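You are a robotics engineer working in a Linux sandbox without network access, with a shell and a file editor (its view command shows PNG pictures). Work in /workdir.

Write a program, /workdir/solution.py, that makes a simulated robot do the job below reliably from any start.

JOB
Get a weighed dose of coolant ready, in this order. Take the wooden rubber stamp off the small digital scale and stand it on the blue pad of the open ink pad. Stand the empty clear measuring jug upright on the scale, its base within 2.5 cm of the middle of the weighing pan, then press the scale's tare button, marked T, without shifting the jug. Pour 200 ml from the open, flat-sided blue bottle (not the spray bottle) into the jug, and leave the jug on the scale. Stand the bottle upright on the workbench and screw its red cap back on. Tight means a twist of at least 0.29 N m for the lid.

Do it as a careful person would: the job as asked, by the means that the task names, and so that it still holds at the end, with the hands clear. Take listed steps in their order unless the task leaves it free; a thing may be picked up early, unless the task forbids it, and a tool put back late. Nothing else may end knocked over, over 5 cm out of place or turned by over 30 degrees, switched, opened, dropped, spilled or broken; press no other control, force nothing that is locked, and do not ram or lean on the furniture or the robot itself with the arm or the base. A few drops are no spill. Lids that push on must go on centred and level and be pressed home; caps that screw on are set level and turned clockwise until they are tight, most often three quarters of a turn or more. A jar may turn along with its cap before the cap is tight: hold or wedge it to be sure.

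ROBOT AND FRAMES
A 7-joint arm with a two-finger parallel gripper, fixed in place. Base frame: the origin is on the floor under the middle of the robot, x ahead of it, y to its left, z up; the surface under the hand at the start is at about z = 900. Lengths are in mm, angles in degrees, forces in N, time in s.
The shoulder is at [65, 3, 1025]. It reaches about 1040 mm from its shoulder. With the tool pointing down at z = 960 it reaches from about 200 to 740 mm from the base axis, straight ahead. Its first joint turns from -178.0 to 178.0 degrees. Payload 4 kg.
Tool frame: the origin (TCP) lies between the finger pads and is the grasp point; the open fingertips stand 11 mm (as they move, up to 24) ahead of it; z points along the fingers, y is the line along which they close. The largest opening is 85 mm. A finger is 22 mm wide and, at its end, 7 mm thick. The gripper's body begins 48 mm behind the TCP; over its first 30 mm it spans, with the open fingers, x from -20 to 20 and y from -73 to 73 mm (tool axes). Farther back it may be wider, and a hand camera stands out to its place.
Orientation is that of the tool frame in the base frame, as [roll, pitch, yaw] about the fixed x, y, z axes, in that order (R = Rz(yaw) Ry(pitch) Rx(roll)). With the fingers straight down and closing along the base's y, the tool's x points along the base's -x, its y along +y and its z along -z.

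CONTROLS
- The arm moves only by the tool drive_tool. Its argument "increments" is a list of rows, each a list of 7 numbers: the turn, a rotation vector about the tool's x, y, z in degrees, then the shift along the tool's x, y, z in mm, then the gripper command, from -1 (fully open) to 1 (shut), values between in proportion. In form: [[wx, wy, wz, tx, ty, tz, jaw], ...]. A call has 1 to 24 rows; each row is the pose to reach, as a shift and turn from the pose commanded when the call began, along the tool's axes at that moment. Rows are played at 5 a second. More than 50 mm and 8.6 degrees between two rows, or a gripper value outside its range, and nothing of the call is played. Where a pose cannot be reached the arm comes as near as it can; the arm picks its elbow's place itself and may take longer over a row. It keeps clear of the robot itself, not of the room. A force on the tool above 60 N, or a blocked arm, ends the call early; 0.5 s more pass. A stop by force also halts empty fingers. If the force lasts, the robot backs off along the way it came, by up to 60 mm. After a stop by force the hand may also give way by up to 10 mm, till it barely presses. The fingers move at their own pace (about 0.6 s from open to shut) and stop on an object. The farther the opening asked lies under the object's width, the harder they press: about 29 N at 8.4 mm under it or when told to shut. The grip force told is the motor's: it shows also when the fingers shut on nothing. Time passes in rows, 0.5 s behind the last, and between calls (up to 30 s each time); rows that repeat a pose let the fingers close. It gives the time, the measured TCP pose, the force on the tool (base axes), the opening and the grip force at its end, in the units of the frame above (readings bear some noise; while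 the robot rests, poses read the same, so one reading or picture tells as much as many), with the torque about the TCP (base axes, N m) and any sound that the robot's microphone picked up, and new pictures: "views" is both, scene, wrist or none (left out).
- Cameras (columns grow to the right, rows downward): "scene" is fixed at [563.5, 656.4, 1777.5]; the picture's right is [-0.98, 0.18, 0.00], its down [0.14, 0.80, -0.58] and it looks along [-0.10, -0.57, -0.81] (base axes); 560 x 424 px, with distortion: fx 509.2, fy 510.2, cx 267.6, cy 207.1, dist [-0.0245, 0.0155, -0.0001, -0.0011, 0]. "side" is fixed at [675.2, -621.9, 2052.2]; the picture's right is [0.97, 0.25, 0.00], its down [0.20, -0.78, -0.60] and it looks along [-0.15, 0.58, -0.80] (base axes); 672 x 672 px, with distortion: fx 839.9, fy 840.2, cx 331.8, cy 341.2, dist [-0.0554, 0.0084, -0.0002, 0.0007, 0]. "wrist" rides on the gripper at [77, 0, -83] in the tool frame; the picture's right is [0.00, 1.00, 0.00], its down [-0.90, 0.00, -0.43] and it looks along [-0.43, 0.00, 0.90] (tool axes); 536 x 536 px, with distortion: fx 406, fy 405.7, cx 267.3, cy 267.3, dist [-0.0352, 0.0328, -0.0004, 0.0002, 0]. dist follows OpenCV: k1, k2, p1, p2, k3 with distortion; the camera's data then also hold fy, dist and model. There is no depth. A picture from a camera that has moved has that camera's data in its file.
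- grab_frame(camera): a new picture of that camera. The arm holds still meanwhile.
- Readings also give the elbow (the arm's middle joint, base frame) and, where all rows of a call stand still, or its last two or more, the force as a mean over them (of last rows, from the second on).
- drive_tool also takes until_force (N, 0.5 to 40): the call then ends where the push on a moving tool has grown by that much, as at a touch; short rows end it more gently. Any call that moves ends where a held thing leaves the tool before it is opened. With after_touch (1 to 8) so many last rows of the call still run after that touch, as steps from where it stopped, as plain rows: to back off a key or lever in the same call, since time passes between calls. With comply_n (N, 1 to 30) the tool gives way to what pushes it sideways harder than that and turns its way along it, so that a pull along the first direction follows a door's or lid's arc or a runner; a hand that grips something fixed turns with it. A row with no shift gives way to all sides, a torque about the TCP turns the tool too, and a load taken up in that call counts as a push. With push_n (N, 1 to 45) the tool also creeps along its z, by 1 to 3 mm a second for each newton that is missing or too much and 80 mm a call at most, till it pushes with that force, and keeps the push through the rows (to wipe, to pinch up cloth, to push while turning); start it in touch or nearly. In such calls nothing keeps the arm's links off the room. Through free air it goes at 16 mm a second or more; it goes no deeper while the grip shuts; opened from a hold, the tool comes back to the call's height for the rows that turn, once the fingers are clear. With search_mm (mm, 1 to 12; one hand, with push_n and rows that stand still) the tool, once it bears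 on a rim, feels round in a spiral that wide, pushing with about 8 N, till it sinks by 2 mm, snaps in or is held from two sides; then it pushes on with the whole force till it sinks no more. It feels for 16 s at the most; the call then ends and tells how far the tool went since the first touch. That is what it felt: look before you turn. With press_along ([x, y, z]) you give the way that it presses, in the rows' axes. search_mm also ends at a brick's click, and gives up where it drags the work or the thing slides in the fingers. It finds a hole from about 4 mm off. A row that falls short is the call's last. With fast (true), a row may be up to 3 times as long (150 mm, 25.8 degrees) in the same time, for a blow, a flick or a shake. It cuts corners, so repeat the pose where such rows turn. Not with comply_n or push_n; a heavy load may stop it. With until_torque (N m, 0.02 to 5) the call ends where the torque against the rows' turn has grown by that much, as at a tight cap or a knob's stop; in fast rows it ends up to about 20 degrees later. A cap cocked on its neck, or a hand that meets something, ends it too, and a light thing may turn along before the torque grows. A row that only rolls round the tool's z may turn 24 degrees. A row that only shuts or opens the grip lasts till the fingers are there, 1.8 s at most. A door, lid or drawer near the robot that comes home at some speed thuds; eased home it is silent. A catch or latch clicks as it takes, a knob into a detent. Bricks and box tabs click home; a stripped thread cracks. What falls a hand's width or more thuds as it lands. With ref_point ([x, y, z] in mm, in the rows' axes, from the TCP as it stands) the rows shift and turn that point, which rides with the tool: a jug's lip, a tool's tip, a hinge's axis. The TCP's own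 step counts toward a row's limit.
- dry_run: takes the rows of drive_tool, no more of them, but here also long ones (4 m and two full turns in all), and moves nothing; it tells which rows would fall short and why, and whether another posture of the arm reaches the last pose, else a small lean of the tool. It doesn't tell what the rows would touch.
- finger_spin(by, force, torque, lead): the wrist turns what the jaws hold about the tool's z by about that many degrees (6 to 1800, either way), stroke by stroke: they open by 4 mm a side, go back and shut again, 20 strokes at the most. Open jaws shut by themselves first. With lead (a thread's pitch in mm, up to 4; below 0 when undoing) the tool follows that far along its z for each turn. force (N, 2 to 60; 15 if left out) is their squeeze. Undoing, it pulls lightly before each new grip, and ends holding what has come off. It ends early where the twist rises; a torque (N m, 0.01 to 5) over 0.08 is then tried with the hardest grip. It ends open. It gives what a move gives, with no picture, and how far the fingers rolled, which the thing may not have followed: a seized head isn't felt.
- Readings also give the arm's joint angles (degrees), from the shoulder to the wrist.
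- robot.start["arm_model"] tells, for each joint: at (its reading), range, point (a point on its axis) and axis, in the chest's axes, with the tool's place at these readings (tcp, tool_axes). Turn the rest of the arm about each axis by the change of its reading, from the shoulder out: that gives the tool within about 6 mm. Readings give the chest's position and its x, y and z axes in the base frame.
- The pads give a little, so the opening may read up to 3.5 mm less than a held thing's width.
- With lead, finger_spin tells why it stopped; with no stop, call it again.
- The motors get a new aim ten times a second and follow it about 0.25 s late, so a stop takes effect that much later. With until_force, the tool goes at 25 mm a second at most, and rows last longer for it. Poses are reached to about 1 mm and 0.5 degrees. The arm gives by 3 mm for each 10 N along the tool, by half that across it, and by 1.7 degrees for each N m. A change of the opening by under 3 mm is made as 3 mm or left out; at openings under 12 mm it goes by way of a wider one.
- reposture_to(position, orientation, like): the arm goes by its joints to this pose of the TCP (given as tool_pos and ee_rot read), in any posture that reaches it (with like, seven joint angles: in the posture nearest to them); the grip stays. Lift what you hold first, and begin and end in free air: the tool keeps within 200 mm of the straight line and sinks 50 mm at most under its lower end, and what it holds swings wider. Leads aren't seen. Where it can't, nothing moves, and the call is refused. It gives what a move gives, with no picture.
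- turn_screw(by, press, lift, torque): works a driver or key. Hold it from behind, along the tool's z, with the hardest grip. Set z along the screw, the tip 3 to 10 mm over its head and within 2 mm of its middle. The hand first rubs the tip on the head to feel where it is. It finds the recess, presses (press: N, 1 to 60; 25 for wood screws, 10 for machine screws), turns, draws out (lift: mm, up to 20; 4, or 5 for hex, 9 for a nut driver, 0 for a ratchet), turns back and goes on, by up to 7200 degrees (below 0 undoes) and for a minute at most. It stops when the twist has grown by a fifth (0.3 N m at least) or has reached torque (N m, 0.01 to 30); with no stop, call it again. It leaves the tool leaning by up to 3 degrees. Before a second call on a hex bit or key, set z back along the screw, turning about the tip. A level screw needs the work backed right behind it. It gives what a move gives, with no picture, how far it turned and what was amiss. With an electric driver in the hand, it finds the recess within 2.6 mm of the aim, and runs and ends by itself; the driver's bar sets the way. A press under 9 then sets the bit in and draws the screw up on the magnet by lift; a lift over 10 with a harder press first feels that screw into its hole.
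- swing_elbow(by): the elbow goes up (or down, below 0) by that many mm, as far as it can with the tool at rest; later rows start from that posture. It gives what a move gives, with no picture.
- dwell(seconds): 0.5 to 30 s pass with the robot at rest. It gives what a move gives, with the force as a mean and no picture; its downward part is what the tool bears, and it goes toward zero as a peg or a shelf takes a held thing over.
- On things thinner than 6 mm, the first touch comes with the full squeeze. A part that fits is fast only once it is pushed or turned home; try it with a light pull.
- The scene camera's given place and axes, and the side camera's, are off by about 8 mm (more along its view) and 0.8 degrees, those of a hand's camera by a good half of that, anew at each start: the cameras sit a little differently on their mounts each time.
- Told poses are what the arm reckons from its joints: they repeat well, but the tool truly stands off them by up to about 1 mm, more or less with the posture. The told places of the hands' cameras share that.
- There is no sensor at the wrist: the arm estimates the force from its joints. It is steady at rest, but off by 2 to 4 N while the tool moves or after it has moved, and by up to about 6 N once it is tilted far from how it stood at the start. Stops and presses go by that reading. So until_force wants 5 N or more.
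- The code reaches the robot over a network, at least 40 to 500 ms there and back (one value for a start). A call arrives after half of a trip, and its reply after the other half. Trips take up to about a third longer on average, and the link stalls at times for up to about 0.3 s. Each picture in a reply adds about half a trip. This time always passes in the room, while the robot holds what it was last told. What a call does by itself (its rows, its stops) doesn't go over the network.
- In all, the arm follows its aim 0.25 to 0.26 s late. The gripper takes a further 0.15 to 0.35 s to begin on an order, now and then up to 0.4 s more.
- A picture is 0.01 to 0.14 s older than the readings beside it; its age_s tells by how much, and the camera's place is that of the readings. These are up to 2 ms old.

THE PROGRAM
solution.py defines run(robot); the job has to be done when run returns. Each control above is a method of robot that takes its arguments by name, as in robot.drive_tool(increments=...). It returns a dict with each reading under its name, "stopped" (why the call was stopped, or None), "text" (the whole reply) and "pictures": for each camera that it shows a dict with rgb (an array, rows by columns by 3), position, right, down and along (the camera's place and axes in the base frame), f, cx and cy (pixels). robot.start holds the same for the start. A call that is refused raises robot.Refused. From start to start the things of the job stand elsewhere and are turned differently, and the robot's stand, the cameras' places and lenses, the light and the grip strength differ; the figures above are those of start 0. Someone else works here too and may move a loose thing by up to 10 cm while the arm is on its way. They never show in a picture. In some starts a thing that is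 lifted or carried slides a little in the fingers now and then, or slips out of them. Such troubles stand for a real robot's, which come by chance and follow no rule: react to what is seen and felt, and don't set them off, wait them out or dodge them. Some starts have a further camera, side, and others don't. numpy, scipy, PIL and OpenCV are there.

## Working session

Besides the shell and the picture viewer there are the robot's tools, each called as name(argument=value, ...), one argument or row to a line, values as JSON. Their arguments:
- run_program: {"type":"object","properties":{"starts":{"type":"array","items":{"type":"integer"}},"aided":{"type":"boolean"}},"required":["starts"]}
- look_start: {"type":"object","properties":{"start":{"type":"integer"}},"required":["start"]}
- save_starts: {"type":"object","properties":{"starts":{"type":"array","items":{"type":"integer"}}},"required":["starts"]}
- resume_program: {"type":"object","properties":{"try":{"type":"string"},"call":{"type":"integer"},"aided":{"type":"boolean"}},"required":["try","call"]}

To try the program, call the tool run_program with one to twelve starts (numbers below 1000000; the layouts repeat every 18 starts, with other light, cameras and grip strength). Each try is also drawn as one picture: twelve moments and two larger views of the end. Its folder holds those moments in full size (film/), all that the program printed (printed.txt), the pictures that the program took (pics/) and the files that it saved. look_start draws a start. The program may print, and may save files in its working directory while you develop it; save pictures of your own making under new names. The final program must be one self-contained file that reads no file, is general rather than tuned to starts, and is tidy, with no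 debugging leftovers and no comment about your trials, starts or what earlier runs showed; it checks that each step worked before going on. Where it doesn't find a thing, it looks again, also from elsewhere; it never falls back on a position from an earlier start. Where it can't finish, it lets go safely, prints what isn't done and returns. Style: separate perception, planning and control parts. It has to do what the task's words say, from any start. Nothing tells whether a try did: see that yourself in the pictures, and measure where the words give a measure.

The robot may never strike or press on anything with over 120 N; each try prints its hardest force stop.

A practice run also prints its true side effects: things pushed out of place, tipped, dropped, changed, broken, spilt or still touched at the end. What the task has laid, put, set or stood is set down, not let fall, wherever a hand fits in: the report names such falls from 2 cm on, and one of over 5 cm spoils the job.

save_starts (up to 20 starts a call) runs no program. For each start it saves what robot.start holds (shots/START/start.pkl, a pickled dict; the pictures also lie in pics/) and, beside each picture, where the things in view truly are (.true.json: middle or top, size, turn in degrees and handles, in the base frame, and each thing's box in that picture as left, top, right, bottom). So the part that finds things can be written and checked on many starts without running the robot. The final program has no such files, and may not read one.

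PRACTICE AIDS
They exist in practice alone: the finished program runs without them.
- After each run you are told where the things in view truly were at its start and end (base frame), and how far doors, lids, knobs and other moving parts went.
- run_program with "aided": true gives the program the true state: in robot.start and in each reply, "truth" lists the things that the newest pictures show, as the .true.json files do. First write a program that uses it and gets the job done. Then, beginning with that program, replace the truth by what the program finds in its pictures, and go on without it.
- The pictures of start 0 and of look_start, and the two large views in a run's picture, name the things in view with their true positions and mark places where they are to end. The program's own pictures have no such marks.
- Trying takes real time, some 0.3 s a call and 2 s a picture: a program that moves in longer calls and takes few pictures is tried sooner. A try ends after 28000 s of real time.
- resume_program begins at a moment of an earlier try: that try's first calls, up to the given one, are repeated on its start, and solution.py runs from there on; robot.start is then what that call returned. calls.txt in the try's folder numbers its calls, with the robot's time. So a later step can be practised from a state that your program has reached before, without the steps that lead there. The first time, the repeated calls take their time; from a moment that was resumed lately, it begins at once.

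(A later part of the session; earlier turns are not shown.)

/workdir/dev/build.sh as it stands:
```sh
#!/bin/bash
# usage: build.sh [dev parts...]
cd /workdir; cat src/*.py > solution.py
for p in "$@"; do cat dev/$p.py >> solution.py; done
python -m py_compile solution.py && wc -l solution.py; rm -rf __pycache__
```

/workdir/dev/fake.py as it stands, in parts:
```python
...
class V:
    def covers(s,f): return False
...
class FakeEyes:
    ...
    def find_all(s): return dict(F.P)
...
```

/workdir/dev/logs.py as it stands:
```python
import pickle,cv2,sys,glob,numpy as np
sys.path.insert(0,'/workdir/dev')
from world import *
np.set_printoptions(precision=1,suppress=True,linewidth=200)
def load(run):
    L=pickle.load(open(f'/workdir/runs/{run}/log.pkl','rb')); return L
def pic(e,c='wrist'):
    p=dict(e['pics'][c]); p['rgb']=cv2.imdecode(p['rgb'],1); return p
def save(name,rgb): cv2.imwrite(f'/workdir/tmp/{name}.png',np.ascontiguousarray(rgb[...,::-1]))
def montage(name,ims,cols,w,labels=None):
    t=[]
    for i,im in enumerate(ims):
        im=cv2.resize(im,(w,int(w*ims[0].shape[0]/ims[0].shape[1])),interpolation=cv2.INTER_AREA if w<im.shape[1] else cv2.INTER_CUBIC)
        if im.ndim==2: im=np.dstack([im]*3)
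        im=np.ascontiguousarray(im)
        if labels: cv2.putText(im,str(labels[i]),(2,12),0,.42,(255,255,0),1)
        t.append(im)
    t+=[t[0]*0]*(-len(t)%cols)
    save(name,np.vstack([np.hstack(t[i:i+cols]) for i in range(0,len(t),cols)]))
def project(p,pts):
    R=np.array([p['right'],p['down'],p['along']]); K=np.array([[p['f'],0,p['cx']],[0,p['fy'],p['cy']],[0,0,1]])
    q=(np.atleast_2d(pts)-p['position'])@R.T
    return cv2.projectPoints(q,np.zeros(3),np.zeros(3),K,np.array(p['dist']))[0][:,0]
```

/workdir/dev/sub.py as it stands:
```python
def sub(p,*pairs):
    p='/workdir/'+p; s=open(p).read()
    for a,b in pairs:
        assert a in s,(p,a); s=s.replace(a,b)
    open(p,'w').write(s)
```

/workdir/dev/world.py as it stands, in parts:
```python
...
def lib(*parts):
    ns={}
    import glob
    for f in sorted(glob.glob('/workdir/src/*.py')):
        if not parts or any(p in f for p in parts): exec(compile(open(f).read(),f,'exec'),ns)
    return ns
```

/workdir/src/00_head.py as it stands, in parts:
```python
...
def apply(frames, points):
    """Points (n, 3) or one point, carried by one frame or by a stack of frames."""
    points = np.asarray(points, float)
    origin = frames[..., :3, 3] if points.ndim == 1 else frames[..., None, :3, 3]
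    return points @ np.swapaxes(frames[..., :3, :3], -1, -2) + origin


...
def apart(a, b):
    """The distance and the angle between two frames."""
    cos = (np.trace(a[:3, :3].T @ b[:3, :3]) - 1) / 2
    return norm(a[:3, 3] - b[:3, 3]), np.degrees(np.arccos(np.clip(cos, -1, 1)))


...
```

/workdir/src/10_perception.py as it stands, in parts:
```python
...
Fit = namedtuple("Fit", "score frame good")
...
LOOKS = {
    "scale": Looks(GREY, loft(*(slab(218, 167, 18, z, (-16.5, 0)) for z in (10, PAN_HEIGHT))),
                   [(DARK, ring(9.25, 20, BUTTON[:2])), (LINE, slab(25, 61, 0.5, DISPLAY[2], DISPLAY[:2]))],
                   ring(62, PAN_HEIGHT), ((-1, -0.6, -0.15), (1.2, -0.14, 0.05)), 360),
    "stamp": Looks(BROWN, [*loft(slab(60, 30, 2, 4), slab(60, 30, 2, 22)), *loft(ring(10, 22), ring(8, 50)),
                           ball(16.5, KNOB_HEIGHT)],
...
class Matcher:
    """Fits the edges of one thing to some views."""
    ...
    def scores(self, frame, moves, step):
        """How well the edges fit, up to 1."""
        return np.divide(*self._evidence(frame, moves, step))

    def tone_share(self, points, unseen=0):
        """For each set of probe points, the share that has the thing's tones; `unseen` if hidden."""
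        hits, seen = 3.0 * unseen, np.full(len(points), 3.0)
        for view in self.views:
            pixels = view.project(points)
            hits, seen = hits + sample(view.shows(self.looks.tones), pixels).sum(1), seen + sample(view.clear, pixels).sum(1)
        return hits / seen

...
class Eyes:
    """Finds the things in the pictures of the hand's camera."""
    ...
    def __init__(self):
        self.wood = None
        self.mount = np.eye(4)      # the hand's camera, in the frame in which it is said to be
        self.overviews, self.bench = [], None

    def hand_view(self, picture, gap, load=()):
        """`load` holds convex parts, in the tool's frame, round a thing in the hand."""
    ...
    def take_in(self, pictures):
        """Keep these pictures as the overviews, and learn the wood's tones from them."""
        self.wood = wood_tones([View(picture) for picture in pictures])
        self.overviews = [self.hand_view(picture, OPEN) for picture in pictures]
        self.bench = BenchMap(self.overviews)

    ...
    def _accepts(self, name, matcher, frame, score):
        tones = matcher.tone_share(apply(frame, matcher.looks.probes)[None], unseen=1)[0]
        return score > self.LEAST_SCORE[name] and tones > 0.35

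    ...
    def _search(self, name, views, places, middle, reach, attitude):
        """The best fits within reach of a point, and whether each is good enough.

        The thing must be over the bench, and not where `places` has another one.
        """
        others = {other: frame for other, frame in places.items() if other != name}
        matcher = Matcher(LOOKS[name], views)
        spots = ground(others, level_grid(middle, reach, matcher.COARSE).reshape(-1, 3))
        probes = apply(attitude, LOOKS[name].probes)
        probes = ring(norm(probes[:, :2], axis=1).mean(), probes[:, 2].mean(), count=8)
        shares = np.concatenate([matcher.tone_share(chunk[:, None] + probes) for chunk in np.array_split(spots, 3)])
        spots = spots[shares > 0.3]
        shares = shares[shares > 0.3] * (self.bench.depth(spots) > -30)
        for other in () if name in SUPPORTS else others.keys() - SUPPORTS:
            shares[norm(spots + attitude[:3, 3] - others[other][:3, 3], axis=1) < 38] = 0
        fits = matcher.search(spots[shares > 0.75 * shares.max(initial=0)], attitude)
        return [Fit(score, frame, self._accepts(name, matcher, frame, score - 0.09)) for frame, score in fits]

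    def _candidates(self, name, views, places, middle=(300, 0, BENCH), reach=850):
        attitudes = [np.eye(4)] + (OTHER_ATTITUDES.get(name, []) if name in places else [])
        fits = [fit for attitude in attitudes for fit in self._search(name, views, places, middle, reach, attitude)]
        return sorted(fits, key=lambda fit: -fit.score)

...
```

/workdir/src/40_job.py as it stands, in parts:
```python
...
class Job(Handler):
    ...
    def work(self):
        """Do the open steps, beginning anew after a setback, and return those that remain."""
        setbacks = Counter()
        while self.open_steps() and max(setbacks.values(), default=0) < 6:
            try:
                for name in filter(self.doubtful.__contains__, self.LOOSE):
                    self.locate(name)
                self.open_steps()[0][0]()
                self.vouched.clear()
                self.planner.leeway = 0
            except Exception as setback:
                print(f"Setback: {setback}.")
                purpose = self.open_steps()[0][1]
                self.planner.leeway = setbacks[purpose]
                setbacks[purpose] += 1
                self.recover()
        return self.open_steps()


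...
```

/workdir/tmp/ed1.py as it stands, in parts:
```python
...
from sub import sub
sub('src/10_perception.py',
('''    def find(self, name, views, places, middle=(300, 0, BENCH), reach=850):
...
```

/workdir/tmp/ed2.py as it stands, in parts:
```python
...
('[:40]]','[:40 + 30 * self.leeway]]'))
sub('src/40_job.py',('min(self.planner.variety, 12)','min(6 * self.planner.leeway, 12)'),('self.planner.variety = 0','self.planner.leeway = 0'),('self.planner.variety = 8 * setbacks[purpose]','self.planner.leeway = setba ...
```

```bash
cd /workdir; cat dev/world.py; cat > tmp/t42.py <<'E'
import sys,time; sys.path.insert(0,'/workdir/dev')
from logs import *
ns=lib(); globals().update({k:v for k,v in ns.items() if k not in('load',)}); np.set_printoptions(precision=1)
for f in sorted(glob.glob('tmp/s_019*')):
    pics,mount,wood,P,later=pickle.load(open(f,'rb'))
    ey=Eyes(); ey.mount=mount; ey.take_in(pics); t=time.time()
    Q=ey.find_all()
    sc={n:round(float(Matcher(LOOKS[n],ey.overviews).scores(Q[n],np.eye(4)[None],0.4)[0]),2) for n in Q}
    print(f[10:-4],{n:(round(apart(Q[n],P[n])[0]) if n in P else '',sc[n]) if n in Q else None for n in LOOKS},round(time.time()-t),flush=True)
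E
python tmp/t42.py
```

```text
"""true places for a start, as the program's frames"""
import sys; sys.path.insert(0,'/workdir/dev')
import numpy as np
def places_from(T,ns):
    standing,shift,apply=ns['standing'],ns['shift'],ns['apply']
    P={}
    def foot(t): return [t['centre'][0],t['centre'][1],t['foot_top_z'][0]]
    if 'bench scale pan' in T: t=T['bench scale pan']; P['scale']=standing([*t['top'][:2],900],t['yaw']+90)
    elif 'bench scale' in T: t=T['bench scale']; P['scale']=standing(foot(t),t['yaw']+90)@shift(18)
    if 'rubber stamp' in T: t=T['rubber stamp']; P['stamp']=standing(foot(t),t['yaw'])
    if 'ink' in T: t=T['ink']; P['pad']=standing([*t['top'][:2],900],t['yaw'])
    if 'measuring jug' in T: t=T['measuring jug']; P['jug']=standing(foot(t),t['yaw'])@shift(-14)
    if 'coolant bottle' in T: t=T['coolant bottle']; P['bottle']=standing(foot(t),t['yaw'])
    if 'lid' in T: t=T['lid']; P['cap']=standing(foot(t),0)
    if 'folder bending handle' in T:
        t=T['folder bending handle']; a=t['axis']; P['folder']=standing([*t['handles'][0][:2],900],np.degrees(np.arctan2(a[1],a[0]))-90)
    return P
def full(T,ns):
    P=places_from(T,ns); S=P['scale']; shift=ns['shift']
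    P.setdefault('cap',S@shift(-84,340)); P.setdefault('folder',S@shift(-138,490)); P['spray']=S@shift(390,-154); P.setdefault('stamp',S@shift(0,0,18))
    return P
def lib(*parts):
    ns={}
    import glob
    for f in sorted(glob.glob('/workdir/src/*.py')):
        if not parts or any(p in f for p in parts): exec(compile(open(f).read(),f,'exec'),ns)
    return ns
start11 {'scale': (0, 0.65), 'stamp': (0, 0.69), 'pad': (1, 0.6), 'jug': (1, 0.61), 'bottle': (1, 0.53), 'cap': (1, 0.51), 'spray': None, 'folder': (2, 0.67)} 11
start12 {'scale': (2, 0.64), 'stamp': (2, 0.69), 'pad': (2, 0.62), 'jug': (3, 0.66), 'bottle': (2, 0.53), 'cap': (2, 0.58), 'spray': (13, 0.52), 'folder': (4, 0.63)} 11
start13 {'scale': (2, 0.64), 'stamp': (1, 0.7), 'pad': (1, 0.61), 'jug': (3, 0.63), 'bottle': (1, 0.63), 'cap': (1, 0.64), 'spray': (12, 0.43), 'folder': (1, 0.68)} 12
start14 {'scale': (2, 0.64), 'stamp': (2, 0.7), 'pad': (3, 0.61), 'jug': (2, 0.61), 'bottle': (2, 0.65), 'cap': (2, 0.62), 'spray': None, 'folder': (2, 0.67)} 12
start15 {'scale': (1, 0.66), 'stamp': (1, 0.71), 'pad': (2, 0.63), 'jug': (1, 0.59), 'bottle': (0, 0.54), 'cap': (0, 0.48), 'spray': None, 'folder': (1, 0.7)} 10
start18 {'scale': (3, 0.65), 'stamp': (2, 0.69), 'pad': (2, 0.61), 'jug': (4, 0.54), 'bottle': (3, 0.54), 'cap': (2, 0.62), 'spray': (12, 0.43), 'folder': (3, 0.71)} 13
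start19 {'scale': (1, 0.66), 'stamp': (2, 0.7), 'pad': (2, 0.63), 'jug': (1, 0.61), 'bottle': (3, 0.59), 'cap': (3, 0.57), 'spray': (14, 0.4), 'folder': (2, 0.68)} 10
start2 {'scale': (1, 0.59), 'stamp': (1, 0.61), 'pad': (2, 0.61), 'jug': (1, 0.47), 'bottle': (1, 0.54), 'cap': (1, 0.58), 'spray': (15, 0.49), 'folder': (1, 0.61)} 11
start21 {'scale': (1, 0.62), 'stamp': (2, 0.62), 'pad': (3, 0.64), 'jug': (1, 0.66), 'bottle': (3, 0.58), 'cap': (2, 0.64), 'spray': None, 'folder': (2, 0.67)} 12
start28 {'scale': (1, 0.65), 'stamp': (2, 0.68), 'pad': (2, 0.64), 'jug': (3, 0.65), 'bottle': (2, 0.55), 'cap': (1, 0.58), 'spray': (14, 0.49), 'folder': (32, 0.66)} 10
start8 {'scale': (1, 0.64), 'stamp': (1, 0.69), 'pad': (1, 0.6), 'jug': (0, 0.61), 'bottle': (1, 0.54), 'cap': (0, 0.59), 'spray': None, 'folder': (1, 0.67)} 11
start9 {'scale': (3, 0.67), 'stamp': (2, 0.7), 'pad': (2, 0.61), 'jug': (4, 0.61), 'bottle': (1, 0.51), 'cap': (3, 0.57), 'spray': (11, 0.43), 'folder': (3, 0.68)} 10
```

```bash
cd /workdir; cat > tmp/t43.py <<'E'
import sys,time; sys.path.insert(0,'/workdir/dev')
from logs import *
ns=lib(); globals().update({k:v for k,v in ns.items() if k not in('load',)}); np.set_printoptions(precision=1)
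for f in sorted(glob.glob('tmp/s_019*'))[int(sys.argv[1])::2]:
    pics,mount,wood,P,later=pickle.load(open(f,'rb'))
    ey=Eyes(); ey.mount=mount; ey.take_in(pics); t=time.time()
    out={}; out1={}
    Q={}
    for n in ("scale", "pad", "stamp", "bottle", "cap", "jug", "folder","spray"):
        fits=ey._candidates(n,ey.overviews,Q,*((P['pad'][:3,3],330) if n=='spray' else ()))
        def tone(n,v,fr): m=Matcher(LOOKS[n],v); return m.tone_share(apply(fr,m.looks.probes)[None],unseen=1)[0]>0.35
        tr=[x.score for x in fits if apart(x.frame,P[n])[0]<20]; fa=[x.score for x in fits if apart(x.frame,P[n])[0]>=40 and tone(n,ey.overviews,x.frame)]
        out[n]='%.2f/%.2f'%(max(tr,default=0),max(fa,default=0)); Q[n]=P[n]
        if n in('folder','spray'): continue
        T=[];F=[]
        for v in ey.overviews:
            if not v.covers(P[n]): continue
            fits=ey._candidates(n,[v],P,P[n][:3,3],180)
            T.append(max([x.score for x in fits if apart(x.frame,P[n])[0]<20],default=0)); F.append(max([x.score for x in fits if apart(x.frame,P[n])[0]>=40 and tone(n,[v],x.frame)],default=0))
        out1[n]='%.2f-%.2f/%.2f'%(min(T,default=0),max(T,default=0),max(F,default=0))
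    print(f[10:-4],out,'spray dist',round(norm(P['spray'][:2,3])),'\n   single',out1,flush=True)
E
python tmp/t43.py 0 > tmp/a.txt & python tmp/t43.py 1 > tmp/b.txt; wait; cat tmp/a.txt tmp/b.txt | tr -d "'"
```

```text
start11 {scale: 0.65/0.33, pad: 0.60/0.00, stamp: 0.69/0.23, bottle: 0.53/0.00, cap: 0.51/0.29, jug: 0.61/0.31, folder: 0.67/0.00, spray: 0.00/0.21} spray dist 1057 
   single {scale: 0.60-0.74/0.24, pad: 0.49-0.67/0.41, stamp: 0.61-0.76/0.00, bottle: 0.00-0.67/0.16, cap: 0.00-0.64/0.43, jug: 0.00-0.69/0.34}
start13 {scale: 0.64/0.28, pad: 0.61/0.19, stamp: 0.70/0.36, bottle: 0.63/0.00, cap: 0.64/0.35, jug: 0.63/0.32, folder: 0.68/0.00, spray: 0.44/0.28} spray dist 754 
   single {scale: 0.44-0.75/0.39, pad: 0.54-0.68/0.00, stamp: 0.66-0.73/0.00, bottle: 0.00-0.66/0.33, cap: 0.65-0.67/0.36, jug: 0.61-0.78/0.34}
start15 {scale: 0.66/0.36, pad: 0.63/0.27, stamp: 0.71/0.36, bottle: 0.54/0.00, cap: 0.48/0.30, jug: 0.59/0.34, folder: 0.70/0.00, spray: 0.00/0.24} spray dist 1018 
   single {scale: 0.60-0.77/0.32, pad: 0.66-0.68/0.00, stamp: 0.66-0.77/0.00, bottle: 0.00-0.68/0.16, cap: 0.00-0.64/0.37, jug: 0.00-0.71/0.31}
start19 {scale: 0.66/0.29, pad: 0.63/0.00, stamp: 0.69/0.33, bottle: 0.59/0.23, cap: 0.57/0.28, jug: 0.61/0.28, folder: 0.68/0.00, spray: 0.41/0.17} spray dist 823 
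   single {scale: 0.48-0.76/0.39, pad: 0.56-0.68/0.47, stamp: 0.69-0.73/0.00, bottle: 0.00-0.69/0.17, cap: 0.53-0.66/0.37, jug: 0.50-0.70/0.27}
start21 {scale: 0.62/0.29, pad: 0.64/0.22, stamp: 0.62/0.34, bottle: 0.58/0.00, cap: 0.64/0.35, jug: 0.66/0.32, folder: 0.67/0.00, spray: 0.39/0.19} spray dist 804 
   single {scale: 0.52-0.74/0.33, pad: 0.64-0.67/0.35, stamp: 0.59-0.68/0.00, bottle: 0.00-0.67/0.23, cap: 0.65-0.67/0.24, jug: 0.00-0.72/0.34}
start8 {scale: 0.64/0.33, pad: 0.60/0.11, stamp: 0.69/0.31, bottle: 0.54/0.00, cap: 0.59/0.27, jug: 0.61/0.42, folder: 0.67/0.00, spray: 0.00/0.30} spray dist 1049 
   single {scale: 0.60-0.74/0.30, pad: 0.62-0.64/0.00, stamp: 0.62-0.74/0.00, bottle: 0.00-0.65/0.36, cap: 0.00-0.65/0.43, jug: 0.58-0.76/0.31}
start12 {scale: 0.64/0.31, pad: 0.62/0.19, stamp: 0.69/0.40, bottle: 0.53/0.00, cap: 0.58/0.28, jug: 0.66/0.37, folder: 0.63/0.00, spray: 0.52/0.20} spray dist 933 
   single {scale: 0.52-0.74/0.00, pad: 0.61-0.66/0.00, stamp: 0.68-0.74/0.00, bottle: 0.00-0.66/0.26, cap: 0.00-0.63/0.34, jug: 0.00-0.69/0.33}
start14 {scale: 0.64/0.30, pad: 0.61/0.00, stamp: 0.70/0.36, bottle: 0.65/0.00, cap: 0.62/0.26, jug: 0.61/0.39, folder: 0.67/0.00, spray: 0.00/0.21} spray dist 979 
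   single {scale: 0.64-0.73/0.27, pad: 0.00-0.66/0.37, stamp: 0.66-0.74/0.00, bottle: 0.33-0.73/0.28, cap: 0.00-0.65/0.34, jug: 0.00-0.71/0.36}
start18 {scale: 0.65/0.23, pad: 0.61/0.17, stamp: 0.69/0.34, bottle: 0.54/0.19, cap: 0.62/0.30, jug: 0.54/0.34, folder: 0.71/0.00, spray: 0.43/0.35} spray dist 883 
   single {scale: 0.57-0.74/0.40, pad: 0.56-0.68/0.00, stamp: 0.70-0.73/0.00, bottle: 0.00-0.77/0.27, cap: 0.66-0.66/0.39, jug: 0.00-0.64/0.32}
start2 {scale: 0.59/0.50, pad: 0.61/0.21, stamp: 0.61/0.40, bottle: 0.55/0.16, cap: 0.58/0.28, jug: 0.47/0.27, folder: 0.61/0.00, spray: 0.49/0.30} spray dist 850 
   single {scale: 0.43-0.72/0.26, pad: 0.47-0.66/0.00, stamp: 0.00-0.70/0.00, bottle: 0.00-0.66/0.32, cap: 0.00-0.62/0.35, jug: 0.00-0.49/0.31}
start28 {scale: 0.65/0.34, pad: 0.64/0.22, stamp: 0.68/0.34, bottle: 0.54/0.24, cap: 0.58/0.00, jug: 0.65/0.25, folder: 0.00/0.00, spray: 0.49/0.45} spray dist 883 
   single {scale: 0.55-0.74/0.30, pad: 0.63-0.65/0.00, stamp: 0.65-0.74/0.00, bottle: 0.00-0.63/0.25, cap: 0.55-0.64/0.27, jug: 0.68-0.68/0.31}
start9 {scale: 0.67/0.31, pad: 0.61/0.16, stamp: 0.70/0.38, bottle: 0.51/0.00, cap: 0.57/0.00, jug: 0.61/0.36, folder: 0.68/0.00, spray: 0.43/0.20} spray dist 850 
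   single {scale: 0.62-0.76/0.44, pad: 0.47-0.68/0.46, stamp: 0.70-0.74/0.00, bottle: 0.38-0.70/0.37, cap: 0.66-0.66/0.29, jug: 0.63-0.63/0.26}
```

```bash
cd /workdir; python - <<'E'
import sys; sys.path.insert(0,'dev')
from sub import sub
sub('src/10_perception.py',
("""        self.overviews, self.bench = [], None
""","""        self.overviews, self.bench = [], None
        self.leeway = 0             # with more of it, a search takes poorer fits
"""),
("""        return [Fit(score, frame, self._accepts(name, matcher, frame, score - 0.09)) for frame, score in fits]""",
"""        margin = 0.03 * max(3 - self.leeway, 0)
        return [Fit(score, frame, self._accepts(name, matcher, frame, score - margin)) for frame, score in fits]"""))
sub('src/40_job.py',
("                self.planner.leeway = 0\n","                self.planner.leeway = self.eyes.leeway = 0\n"),
("                self.planner.leeway = setbacks[purpose]\n","                self.planner.leeway = self.eyes.leeway = setbacks[purpose]\n"))
E
timeout 500 python dev/fake.py 0 3 2>&1 | tail; dev/build.sh rec watch
```

```text
The scale shows 203 g.
== 0 time 331 worst (23, 'hand', 0, 210) ['restand', (1, 95)] {'bottle': 110, 'cap': 296} 0 cpu 1
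The scale shows 203 g.
== 3 time 345 worst (23, 'hand', 29, 164) ['restand', (-1, 95)] {'bottle': 340, 'cap': 302} 4 cpu 2
1928 solution.py
```

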